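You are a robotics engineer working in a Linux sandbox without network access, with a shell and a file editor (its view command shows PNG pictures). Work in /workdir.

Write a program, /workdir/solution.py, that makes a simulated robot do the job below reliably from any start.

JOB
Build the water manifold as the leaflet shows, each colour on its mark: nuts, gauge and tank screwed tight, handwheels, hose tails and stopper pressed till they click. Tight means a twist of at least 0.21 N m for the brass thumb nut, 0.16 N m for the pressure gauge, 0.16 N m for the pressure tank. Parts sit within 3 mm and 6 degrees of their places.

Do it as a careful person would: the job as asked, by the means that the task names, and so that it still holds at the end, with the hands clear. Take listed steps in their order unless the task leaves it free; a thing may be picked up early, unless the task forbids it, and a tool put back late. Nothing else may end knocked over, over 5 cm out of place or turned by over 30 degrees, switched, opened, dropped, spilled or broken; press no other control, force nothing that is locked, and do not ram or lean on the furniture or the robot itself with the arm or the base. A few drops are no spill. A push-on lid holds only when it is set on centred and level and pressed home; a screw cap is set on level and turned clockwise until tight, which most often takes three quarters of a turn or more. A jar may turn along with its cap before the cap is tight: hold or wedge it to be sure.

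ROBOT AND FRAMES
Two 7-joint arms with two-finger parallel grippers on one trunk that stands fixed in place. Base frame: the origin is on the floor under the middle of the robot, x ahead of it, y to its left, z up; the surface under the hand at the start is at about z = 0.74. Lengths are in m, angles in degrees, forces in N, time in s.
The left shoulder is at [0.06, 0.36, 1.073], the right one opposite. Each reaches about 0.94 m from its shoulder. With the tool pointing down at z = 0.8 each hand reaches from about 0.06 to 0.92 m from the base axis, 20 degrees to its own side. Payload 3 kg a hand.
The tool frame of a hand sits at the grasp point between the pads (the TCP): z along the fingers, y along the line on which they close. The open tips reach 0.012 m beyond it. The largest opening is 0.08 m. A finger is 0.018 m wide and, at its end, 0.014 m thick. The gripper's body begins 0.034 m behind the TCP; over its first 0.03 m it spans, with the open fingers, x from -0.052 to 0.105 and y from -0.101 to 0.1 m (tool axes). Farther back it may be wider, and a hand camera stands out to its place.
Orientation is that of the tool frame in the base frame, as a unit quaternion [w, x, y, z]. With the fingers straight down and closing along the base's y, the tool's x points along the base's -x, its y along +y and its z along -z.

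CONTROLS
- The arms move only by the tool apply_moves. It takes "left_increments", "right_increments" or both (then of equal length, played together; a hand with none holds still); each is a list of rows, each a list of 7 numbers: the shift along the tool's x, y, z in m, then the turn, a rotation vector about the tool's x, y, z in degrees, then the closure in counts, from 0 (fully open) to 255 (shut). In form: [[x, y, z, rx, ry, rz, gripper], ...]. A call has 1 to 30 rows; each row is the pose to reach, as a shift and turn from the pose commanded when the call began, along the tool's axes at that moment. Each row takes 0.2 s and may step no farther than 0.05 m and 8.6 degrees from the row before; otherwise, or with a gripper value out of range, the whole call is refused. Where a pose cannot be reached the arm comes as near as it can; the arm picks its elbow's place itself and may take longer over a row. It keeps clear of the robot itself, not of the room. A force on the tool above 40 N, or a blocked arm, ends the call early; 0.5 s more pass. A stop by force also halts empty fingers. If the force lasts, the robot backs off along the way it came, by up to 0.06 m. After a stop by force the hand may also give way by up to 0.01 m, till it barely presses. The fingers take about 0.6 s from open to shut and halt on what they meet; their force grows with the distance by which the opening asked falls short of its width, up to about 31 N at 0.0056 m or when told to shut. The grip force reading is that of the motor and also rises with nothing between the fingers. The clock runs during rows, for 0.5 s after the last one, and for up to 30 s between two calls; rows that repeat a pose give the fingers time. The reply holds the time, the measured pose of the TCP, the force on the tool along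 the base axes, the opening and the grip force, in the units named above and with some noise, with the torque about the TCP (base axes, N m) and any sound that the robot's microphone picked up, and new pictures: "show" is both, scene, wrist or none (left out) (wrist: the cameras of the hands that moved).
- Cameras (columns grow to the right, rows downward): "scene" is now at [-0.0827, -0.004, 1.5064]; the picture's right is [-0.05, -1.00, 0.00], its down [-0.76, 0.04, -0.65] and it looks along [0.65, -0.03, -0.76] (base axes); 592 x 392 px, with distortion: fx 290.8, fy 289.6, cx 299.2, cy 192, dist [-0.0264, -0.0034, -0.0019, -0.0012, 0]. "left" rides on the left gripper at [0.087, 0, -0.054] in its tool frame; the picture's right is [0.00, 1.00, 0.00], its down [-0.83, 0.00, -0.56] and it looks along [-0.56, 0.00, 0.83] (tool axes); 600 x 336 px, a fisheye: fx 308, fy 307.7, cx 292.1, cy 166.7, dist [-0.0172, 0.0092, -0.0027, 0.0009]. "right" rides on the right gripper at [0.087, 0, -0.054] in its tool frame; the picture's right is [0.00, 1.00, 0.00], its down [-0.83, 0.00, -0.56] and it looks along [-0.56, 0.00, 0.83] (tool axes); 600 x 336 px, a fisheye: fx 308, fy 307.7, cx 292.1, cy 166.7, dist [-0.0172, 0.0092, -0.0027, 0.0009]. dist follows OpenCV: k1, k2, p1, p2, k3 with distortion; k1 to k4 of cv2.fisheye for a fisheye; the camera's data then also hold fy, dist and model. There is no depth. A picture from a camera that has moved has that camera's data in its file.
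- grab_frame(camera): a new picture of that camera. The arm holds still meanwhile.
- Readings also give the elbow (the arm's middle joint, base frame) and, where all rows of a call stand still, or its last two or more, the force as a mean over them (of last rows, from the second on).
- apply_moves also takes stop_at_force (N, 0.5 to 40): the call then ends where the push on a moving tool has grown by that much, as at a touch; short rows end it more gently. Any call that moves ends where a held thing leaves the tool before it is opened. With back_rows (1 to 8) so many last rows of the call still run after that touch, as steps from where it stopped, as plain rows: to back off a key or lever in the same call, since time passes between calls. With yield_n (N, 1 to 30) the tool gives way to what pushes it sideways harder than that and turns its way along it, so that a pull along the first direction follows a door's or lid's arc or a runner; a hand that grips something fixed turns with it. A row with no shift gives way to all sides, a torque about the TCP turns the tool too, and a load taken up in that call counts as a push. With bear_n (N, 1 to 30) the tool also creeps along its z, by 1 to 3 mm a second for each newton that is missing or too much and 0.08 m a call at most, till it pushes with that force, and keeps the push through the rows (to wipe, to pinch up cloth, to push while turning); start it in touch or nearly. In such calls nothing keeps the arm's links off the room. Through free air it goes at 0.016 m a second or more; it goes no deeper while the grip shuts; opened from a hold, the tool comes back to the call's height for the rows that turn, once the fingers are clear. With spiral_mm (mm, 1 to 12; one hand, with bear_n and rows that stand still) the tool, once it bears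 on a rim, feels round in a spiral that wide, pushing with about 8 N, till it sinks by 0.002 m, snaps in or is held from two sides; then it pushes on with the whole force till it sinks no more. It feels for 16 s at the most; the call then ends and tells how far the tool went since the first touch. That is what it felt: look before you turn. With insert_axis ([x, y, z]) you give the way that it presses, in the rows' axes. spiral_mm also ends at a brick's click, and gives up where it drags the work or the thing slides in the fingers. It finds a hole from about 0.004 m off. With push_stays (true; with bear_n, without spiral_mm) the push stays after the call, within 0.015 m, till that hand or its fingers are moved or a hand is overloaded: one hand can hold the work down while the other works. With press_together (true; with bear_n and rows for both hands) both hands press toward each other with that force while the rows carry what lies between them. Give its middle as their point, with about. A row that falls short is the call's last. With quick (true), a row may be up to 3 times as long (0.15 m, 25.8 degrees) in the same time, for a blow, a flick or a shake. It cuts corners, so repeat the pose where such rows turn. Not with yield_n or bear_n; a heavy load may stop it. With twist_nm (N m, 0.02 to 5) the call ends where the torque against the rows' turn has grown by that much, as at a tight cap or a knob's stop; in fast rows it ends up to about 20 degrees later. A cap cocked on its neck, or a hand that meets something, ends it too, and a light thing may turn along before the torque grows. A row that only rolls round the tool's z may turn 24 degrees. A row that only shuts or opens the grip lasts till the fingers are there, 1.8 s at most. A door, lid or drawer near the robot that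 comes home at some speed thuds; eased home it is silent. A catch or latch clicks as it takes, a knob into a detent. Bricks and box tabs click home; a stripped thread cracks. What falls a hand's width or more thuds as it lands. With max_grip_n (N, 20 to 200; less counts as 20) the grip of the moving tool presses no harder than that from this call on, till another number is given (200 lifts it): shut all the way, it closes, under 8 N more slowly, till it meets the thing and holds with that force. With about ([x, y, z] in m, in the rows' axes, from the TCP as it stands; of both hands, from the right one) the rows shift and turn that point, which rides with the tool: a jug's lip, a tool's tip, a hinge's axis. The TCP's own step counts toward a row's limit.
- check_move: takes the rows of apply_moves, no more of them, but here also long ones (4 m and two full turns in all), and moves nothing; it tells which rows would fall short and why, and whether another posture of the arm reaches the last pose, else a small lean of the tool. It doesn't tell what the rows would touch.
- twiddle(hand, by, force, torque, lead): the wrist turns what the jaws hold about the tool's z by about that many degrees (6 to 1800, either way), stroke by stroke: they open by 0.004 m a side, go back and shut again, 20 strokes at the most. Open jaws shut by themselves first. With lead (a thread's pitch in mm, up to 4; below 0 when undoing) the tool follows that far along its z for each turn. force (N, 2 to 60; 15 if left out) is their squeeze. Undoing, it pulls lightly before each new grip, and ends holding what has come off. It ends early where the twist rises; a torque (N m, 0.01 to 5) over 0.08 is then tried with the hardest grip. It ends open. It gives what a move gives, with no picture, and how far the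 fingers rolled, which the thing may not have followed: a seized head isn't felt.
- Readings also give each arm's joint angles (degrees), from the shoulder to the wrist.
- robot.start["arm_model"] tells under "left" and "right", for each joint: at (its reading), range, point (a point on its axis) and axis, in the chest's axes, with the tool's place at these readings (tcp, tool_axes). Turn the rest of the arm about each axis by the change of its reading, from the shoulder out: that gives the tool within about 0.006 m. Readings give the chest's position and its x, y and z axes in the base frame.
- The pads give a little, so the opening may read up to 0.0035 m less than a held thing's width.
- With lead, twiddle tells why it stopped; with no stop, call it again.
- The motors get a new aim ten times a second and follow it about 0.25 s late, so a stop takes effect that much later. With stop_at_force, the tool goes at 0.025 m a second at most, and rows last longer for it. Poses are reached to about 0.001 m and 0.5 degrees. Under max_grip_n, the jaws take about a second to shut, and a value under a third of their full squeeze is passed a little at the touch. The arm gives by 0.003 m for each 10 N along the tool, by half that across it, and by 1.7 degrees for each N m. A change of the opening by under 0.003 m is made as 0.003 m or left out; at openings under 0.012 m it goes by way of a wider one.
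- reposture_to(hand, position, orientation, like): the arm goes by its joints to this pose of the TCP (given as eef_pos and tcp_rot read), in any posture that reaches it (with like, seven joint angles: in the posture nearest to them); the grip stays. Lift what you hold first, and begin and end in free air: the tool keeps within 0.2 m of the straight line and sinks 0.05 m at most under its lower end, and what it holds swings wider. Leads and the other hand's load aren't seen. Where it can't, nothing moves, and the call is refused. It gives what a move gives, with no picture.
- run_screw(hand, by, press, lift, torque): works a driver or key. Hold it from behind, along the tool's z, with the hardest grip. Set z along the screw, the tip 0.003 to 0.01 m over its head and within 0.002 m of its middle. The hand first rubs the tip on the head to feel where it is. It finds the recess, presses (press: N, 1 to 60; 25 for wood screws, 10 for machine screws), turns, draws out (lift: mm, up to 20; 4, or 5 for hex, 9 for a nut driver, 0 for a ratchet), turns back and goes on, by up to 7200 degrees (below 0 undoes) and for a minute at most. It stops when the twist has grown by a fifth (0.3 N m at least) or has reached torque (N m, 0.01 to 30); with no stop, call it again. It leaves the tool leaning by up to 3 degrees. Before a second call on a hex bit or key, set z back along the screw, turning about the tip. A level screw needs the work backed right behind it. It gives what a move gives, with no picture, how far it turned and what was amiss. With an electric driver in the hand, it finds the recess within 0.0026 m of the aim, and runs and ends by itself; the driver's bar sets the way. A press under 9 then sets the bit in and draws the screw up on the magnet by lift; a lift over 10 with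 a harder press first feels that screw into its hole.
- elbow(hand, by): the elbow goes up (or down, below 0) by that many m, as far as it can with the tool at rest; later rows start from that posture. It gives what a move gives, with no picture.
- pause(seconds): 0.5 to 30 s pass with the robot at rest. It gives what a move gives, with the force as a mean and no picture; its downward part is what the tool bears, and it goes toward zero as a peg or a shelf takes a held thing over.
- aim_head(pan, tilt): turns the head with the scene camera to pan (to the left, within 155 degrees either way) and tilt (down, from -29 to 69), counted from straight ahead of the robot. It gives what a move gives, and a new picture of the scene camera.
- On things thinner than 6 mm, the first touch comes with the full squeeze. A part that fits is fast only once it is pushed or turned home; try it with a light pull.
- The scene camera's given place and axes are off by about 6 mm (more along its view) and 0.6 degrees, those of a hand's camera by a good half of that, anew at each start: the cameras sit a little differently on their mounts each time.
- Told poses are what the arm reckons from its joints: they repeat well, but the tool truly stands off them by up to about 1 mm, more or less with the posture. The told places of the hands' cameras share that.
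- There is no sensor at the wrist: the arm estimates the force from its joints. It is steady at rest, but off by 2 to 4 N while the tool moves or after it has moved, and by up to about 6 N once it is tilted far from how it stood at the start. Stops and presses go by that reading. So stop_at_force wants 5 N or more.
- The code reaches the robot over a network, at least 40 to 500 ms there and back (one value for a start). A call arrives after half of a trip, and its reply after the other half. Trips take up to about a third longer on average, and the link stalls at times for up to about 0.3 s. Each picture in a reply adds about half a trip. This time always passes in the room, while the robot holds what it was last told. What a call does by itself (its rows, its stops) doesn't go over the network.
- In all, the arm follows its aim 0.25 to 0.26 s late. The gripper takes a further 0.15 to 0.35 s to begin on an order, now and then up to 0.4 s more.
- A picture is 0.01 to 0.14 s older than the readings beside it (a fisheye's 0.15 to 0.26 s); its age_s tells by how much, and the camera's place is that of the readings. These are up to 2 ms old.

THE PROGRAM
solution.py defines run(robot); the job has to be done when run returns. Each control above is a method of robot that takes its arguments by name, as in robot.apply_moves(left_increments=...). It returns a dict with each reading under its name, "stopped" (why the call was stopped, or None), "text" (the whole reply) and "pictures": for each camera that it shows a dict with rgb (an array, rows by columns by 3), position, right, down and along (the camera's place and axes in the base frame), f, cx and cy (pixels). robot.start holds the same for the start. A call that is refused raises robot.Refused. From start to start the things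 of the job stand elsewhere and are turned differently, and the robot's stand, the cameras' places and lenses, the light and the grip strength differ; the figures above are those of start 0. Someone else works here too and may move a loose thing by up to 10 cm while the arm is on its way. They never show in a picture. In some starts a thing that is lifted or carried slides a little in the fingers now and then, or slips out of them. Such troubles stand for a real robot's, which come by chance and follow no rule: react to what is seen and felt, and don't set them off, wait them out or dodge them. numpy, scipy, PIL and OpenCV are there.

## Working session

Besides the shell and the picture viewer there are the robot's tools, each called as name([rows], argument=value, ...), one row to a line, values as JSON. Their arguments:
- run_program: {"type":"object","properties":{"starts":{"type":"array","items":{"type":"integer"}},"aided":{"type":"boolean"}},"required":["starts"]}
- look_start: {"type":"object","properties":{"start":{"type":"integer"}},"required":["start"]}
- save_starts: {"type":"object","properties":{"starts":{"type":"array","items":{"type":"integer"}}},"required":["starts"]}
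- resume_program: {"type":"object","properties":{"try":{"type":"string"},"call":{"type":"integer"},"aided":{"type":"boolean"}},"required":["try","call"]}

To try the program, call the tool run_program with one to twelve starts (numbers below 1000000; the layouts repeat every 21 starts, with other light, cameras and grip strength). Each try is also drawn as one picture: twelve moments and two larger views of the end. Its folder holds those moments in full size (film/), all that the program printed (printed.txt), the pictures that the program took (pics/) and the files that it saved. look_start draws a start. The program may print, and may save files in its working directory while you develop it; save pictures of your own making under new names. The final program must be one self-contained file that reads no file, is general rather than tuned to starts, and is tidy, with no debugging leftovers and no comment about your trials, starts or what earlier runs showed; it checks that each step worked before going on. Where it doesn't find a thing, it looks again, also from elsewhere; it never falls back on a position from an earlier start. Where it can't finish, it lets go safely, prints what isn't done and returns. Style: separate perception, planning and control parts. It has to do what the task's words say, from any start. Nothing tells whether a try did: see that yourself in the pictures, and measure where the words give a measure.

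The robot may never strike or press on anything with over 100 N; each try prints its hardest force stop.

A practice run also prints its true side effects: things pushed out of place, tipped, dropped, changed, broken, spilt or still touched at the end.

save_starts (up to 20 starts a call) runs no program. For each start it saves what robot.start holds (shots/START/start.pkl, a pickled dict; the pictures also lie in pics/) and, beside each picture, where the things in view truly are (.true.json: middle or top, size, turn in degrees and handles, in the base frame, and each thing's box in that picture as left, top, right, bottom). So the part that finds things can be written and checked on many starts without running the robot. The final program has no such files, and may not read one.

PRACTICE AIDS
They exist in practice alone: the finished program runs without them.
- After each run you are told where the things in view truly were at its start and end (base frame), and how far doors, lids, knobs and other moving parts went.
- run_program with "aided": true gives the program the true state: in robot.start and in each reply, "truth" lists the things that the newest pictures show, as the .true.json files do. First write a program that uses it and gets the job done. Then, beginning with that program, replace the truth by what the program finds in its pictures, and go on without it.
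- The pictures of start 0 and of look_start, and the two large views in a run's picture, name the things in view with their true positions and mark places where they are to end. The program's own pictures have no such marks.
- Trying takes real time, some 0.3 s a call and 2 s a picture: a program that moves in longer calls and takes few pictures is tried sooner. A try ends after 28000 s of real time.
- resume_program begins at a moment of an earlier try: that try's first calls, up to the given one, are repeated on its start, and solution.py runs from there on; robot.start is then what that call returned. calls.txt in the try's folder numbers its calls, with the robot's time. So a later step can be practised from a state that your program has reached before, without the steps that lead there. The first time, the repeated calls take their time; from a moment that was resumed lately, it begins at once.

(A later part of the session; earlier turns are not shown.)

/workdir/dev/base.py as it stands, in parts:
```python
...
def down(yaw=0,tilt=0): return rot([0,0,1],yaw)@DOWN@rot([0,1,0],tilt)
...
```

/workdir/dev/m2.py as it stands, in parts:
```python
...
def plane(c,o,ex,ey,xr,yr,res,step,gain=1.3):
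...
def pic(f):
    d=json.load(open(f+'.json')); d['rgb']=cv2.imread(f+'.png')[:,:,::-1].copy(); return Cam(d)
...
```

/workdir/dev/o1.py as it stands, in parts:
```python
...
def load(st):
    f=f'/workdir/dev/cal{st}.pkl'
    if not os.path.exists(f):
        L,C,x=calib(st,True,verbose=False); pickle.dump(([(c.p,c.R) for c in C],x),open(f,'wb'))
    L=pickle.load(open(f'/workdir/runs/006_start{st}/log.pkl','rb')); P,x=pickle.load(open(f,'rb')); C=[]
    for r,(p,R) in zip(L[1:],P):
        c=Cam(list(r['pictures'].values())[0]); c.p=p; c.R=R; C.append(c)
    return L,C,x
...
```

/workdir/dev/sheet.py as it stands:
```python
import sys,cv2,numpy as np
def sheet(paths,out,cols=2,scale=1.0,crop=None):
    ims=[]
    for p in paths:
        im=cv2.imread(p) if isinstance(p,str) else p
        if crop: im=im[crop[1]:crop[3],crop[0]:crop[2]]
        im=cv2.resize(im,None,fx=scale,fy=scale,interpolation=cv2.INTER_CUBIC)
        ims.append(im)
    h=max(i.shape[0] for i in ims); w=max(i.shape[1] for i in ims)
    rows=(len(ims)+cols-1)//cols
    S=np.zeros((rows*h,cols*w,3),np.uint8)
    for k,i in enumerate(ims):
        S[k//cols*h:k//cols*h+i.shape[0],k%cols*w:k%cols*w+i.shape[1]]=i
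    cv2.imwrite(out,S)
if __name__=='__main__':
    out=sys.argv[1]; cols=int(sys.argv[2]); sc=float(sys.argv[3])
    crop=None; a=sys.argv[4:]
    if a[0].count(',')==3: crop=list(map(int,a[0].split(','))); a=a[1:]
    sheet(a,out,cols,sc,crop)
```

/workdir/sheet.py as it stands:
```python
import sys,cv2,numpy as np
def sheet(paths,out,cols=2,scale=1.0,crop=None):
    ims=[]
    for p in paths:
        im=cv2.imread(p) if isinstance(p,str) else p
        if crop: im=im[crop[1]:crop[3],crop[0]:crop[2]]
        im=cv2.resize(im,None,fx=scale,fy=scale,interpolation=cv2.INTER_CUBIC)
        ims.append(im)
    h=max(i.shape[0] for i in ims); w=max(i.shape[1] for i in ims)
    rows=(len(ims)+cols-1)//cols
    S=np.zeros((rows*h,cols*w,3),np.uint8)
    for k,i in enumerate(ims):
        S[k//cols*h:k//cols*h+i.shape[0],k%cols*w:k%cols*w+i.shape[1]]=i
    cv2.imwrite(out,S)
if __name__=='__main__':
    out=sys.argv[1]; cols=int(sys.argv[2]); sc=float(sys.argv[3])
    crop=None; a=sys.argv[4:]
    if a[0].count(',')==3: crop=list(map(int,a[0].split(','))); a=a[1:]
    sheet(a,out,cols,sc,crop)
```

```bash
cd /workdir
ls runs/011_start0/pics/*.png | tr '\n' ' ' | sed 's/runs\/011_start0\/pics\///g'; python3 - <<'E'
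import pickle,sys
sys.path.insert(0,'/workdir'); from sheet import sheet
L=pickle.load(open('/workdir/runs/011_start0/log.pkl','rb'))
ims=[]
for i,r in enumerate(L,1):
    if 20<=i<=31: print(i,r['time_s'],r['right_eef_pos'],r['right_finger_gap'],r['right_gripper_force'],r['right_wrist_force'],r['right_wrist_torque'],[(t['centre'],t['tilt']) for t in r.get('truth',[]) if 'plate' in t['name']])
    if r.get('pictures') and i in (10,14,17,21,23,25,29,44,45): ims.append(r['pictures']['right']['rgb'][:,:,::-1])
sheet(ims,'/workdir/v/a.png',3,1.0)
E
```

```text
000_left.png 000_right.png 000_scene.png 007_right.png 009_right.png 012_right.png 017_right.png 021_right.png 026_right.png 028_right.png 031_right.png 035_right.png 037_right.png 040_right.png 045_right.png 047_right.png 050_right.png 055_right.png 056_right.png 059_right.png 062_right.png 065_right.png 068_right.png 071_right.png 20 29.1 [0.4245, -0.0093, 0.8144] 0.0553 0.0 [-1.0, -0.9, 0.0] [-0.11, -0.02, 0.05] [([0.425, -0.01, 0.759], 0)]
21 30.1 [0.4256, -0.0109, 0.8128] 0.0553 0.0 [-1.6, -0.6, -0.1] [-0.15, -0.04, 0.07] [([0.425, -0.01, 0.759], 0)]
22 31.4 [0.4259, -0.0092, 0.7677] 0.0553 0.1 [-1.9, -0.5, 5.8] [-0.05, -0.82, 0.07] [([0.425, -0.01, 0.759], 0)]
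23 32.4 [0.4259, -0.0093, 0.7675] 0.0553 0.1 [-1.0, -1.6, 13.0] [0.08, -1.34, 0.02] [([0.425, -0.01, 0.759], 0)]
24 34.2 [0.4257, -0.0093, 0.7679] 0.0313 30.5 [-3.0, -5.0, 15.7] [0.08, -1.18, -0.05] [([0.426, -0.01, 0.76], 0)]
25 35.6 [0.4242, -0.0105, 0.7874] 0.0313 31.4 [-0.6, -0.3, -1.6] [-0.19, 0.08, -0.23] [([0.425, -0.011, 0.779], 2)]
26 36.8 [0.4244, -0.0104, 0.8994] 0.0 20.7 [-0.3, -0.3, -1.0] [-0.21, -0.1, -0.24] [([0.423, -0.011, 0.759], 0)]
27 38.0 [0.5264, -0.0099, 0.9008] 0.0 21.0 [-1.1, -0.5, -0.7] [-0.09, -0.16, 0.09] [([0.423, -0.011, 0.759], 0)]
28 39.0 [0.527, -0.0101, 0.8484] 0.0 21.2 [0.0, 0.0, 0.6] [-0.13, -0.13, -0.05] [([0.423, -0.011, 0.759], 0)]
29 40.0 [0.5269, -0.0102, 0.8473] 0.0 20.7 [0.0, -0.3, 0.7] [-0.16, -0.16, -0.06] [([0.423, -0.011, 0.759], 0)]
30 43.5 [0.5266, -0.0103, 0.8108] 0.0 21.8 [-0.9, -0.1, 1.9] [0.07, 0.06, 0.26] [([0.423, -0.011, 0.759], 0)]
31 45.1 [0.5256, -0.0104, 0.8111] 0.0499 0.1 [-0.8, -0.7, 0.9] [0.07, 0.04, 0.2] [([0.423, -0.011, 0.759], 0)]
```

View /workdir/v/a.png

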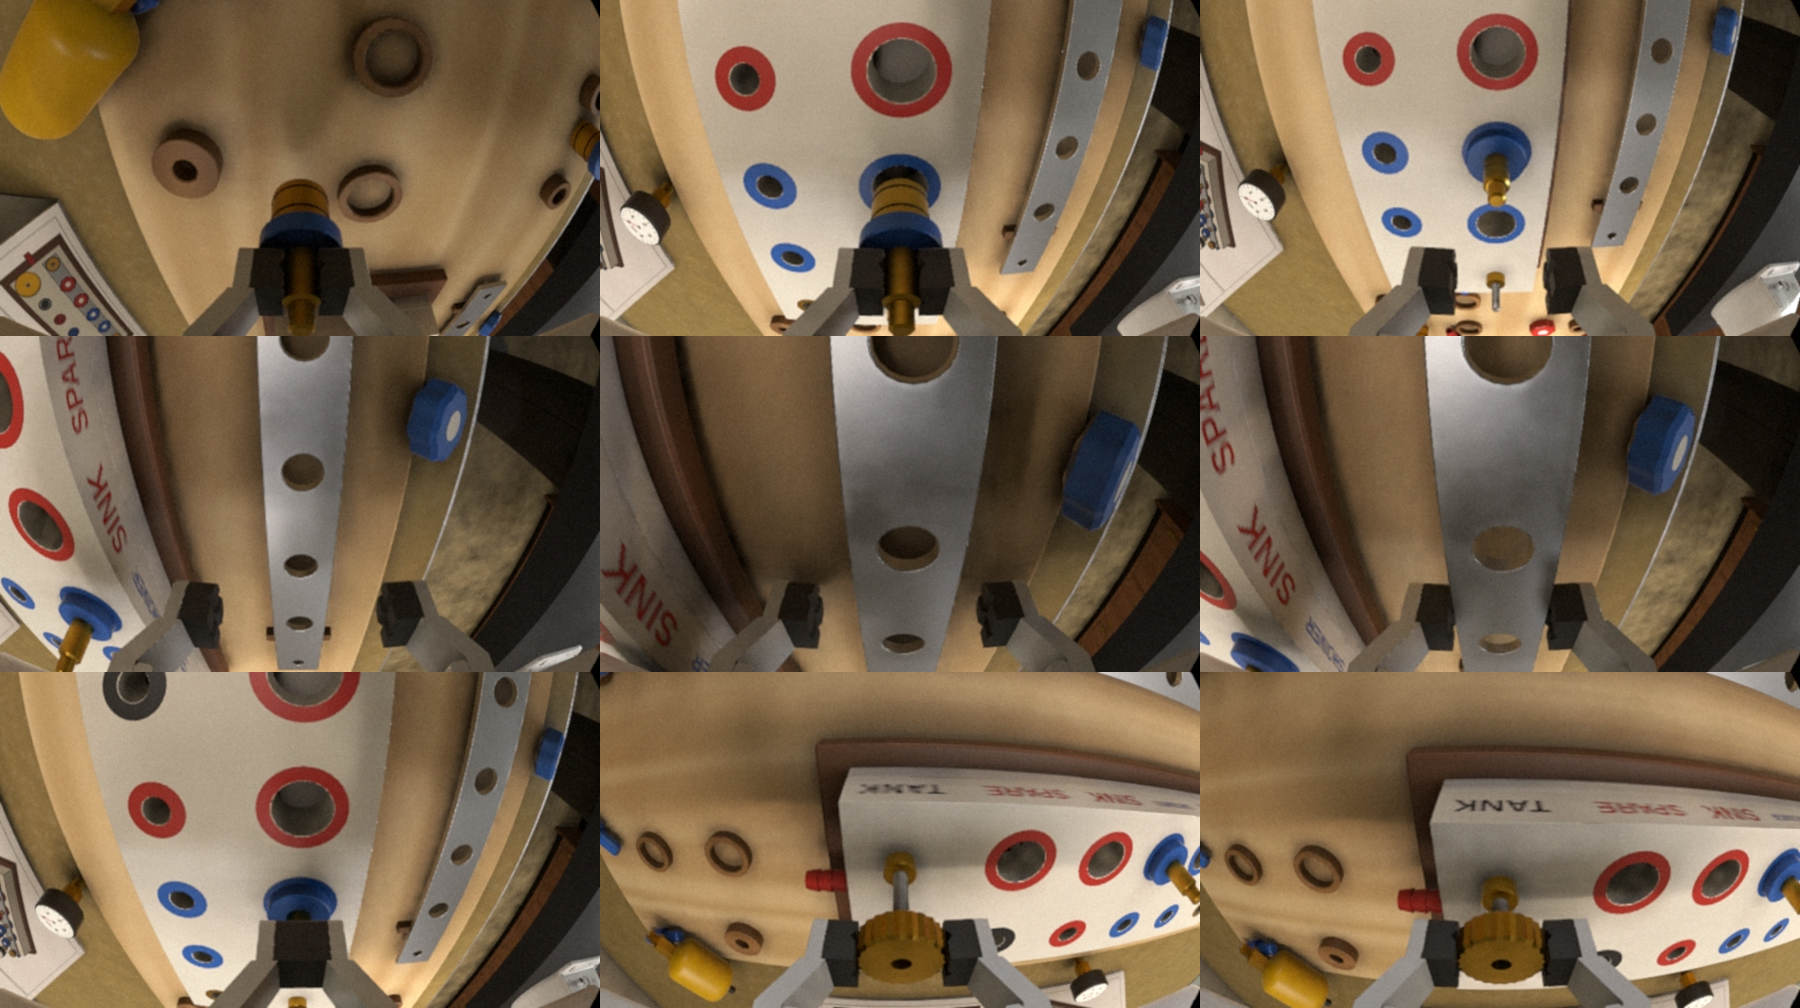

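```bash
cd /workdir
cat > dev/m3.py <<'E'
import sys; sys.path.insert(0,'/workdir/dev')
from o1 import *
from m2 import plane,pic
from sheet import sheet
import glob
b='runs/004_start0/pics/'
fs=sorted(glob.glob(b+'*_right.png'))
print([f[-13:-10] for f in fs])
sheet(fs[1:10],'v/a.png',3,0.85)
E
python3 dev/m3.py
```

```text
['000', '007', '009', '012', '014', '016', '019', '022', '038']
```

View /workdir/v/a.png

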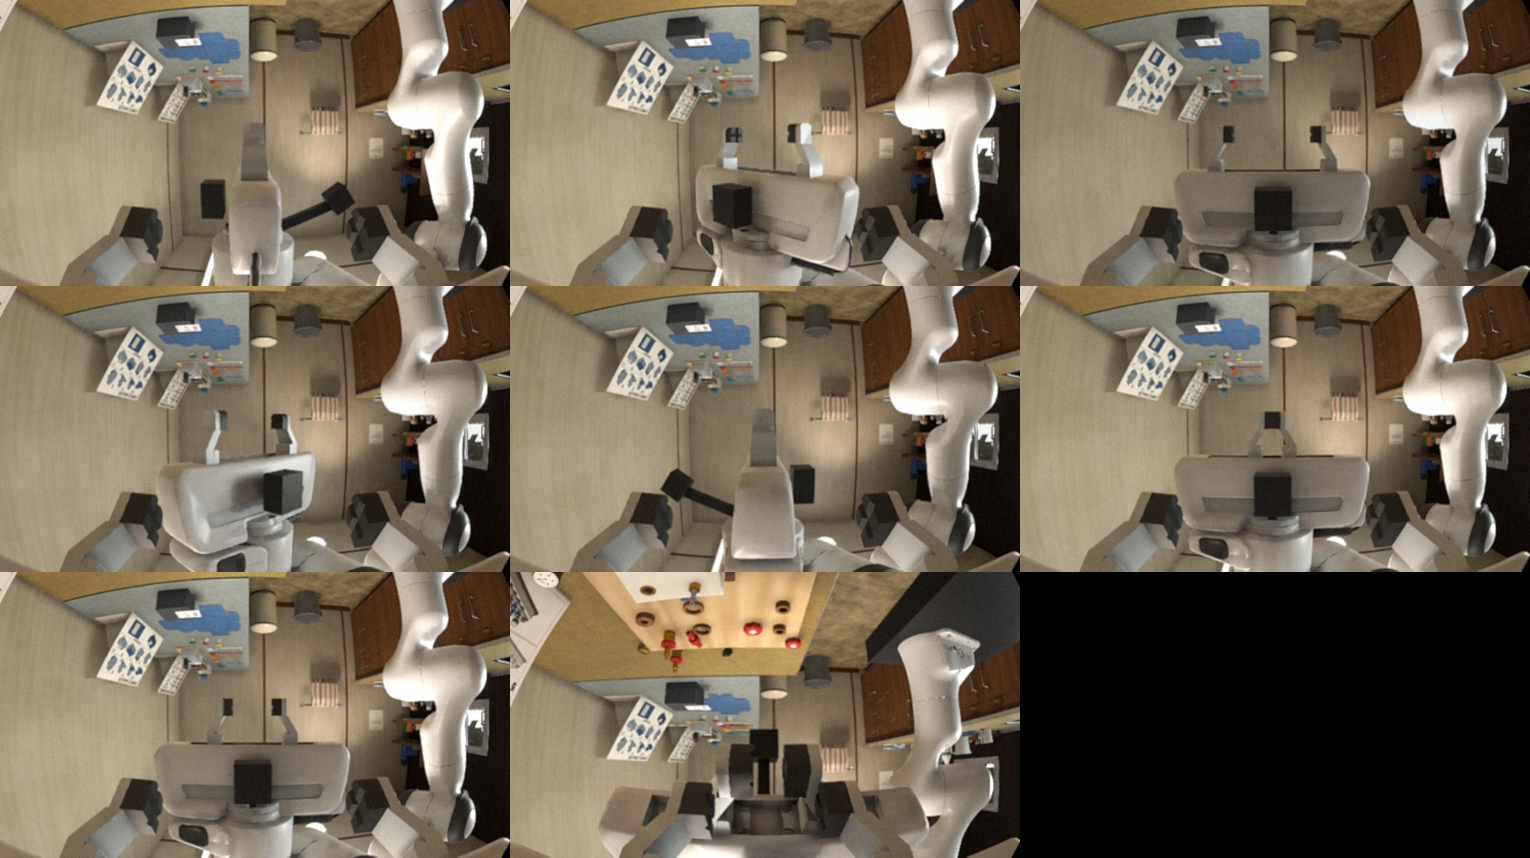

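```bash
cd /workdir && cat > dev/m3.py <<'E'
import sys; sys.path.insert(0,'/workdir/dev')
from o1 import *
from m2 import plane,pic
from sheet import sheet
b='runs/004_start0/pics/'
o=np.array([0.45,0.17,1.15])
c=pic(b+'007_right'); print(c.p)
ims=[plane(c,o-[0,0.095,0],[-1,0,0],[0,0,-1],(-0.05,0.05),(-0.11,-0.01),0.0002,0.005),plane(pic(b+'016_right'),o-[0,0.095,0],[1,0,0],[0,0,-1],(-0.05,0.05),(-0.11,-0.01),0.0002,0.005)]
L,C,x=load(0); Rb=rot([0,0,1],np.degrees(x[15]))
ims.append(plane(C[6],x[12:15]+Rb@[0,0.068,0],Rb[:,0],[0,0,-1],(0.13,0.21),(-0.01,0.06),0.0002,0.005,1.6))
ims.append(plane(C[6],x[12:15]-[0,0,0.036],Rb[:,0],Rb[:,1],(0.13,0.21),(-0.085,0.085),0.0003,0.01,1.6))
ims.append(plane(C[4],x[12:15]-Rb@[0,0.072,0],Rb[:,0],[0,0,-1],(0.12,0.21),(-0.01,0.06),0.0002,0.005,1.6))
sheet(ims,'v/a.png',5,0.75)
E
python3 dev/m3.py
```

```text
[ 0.4498 -0.1003  1.149 ]
```

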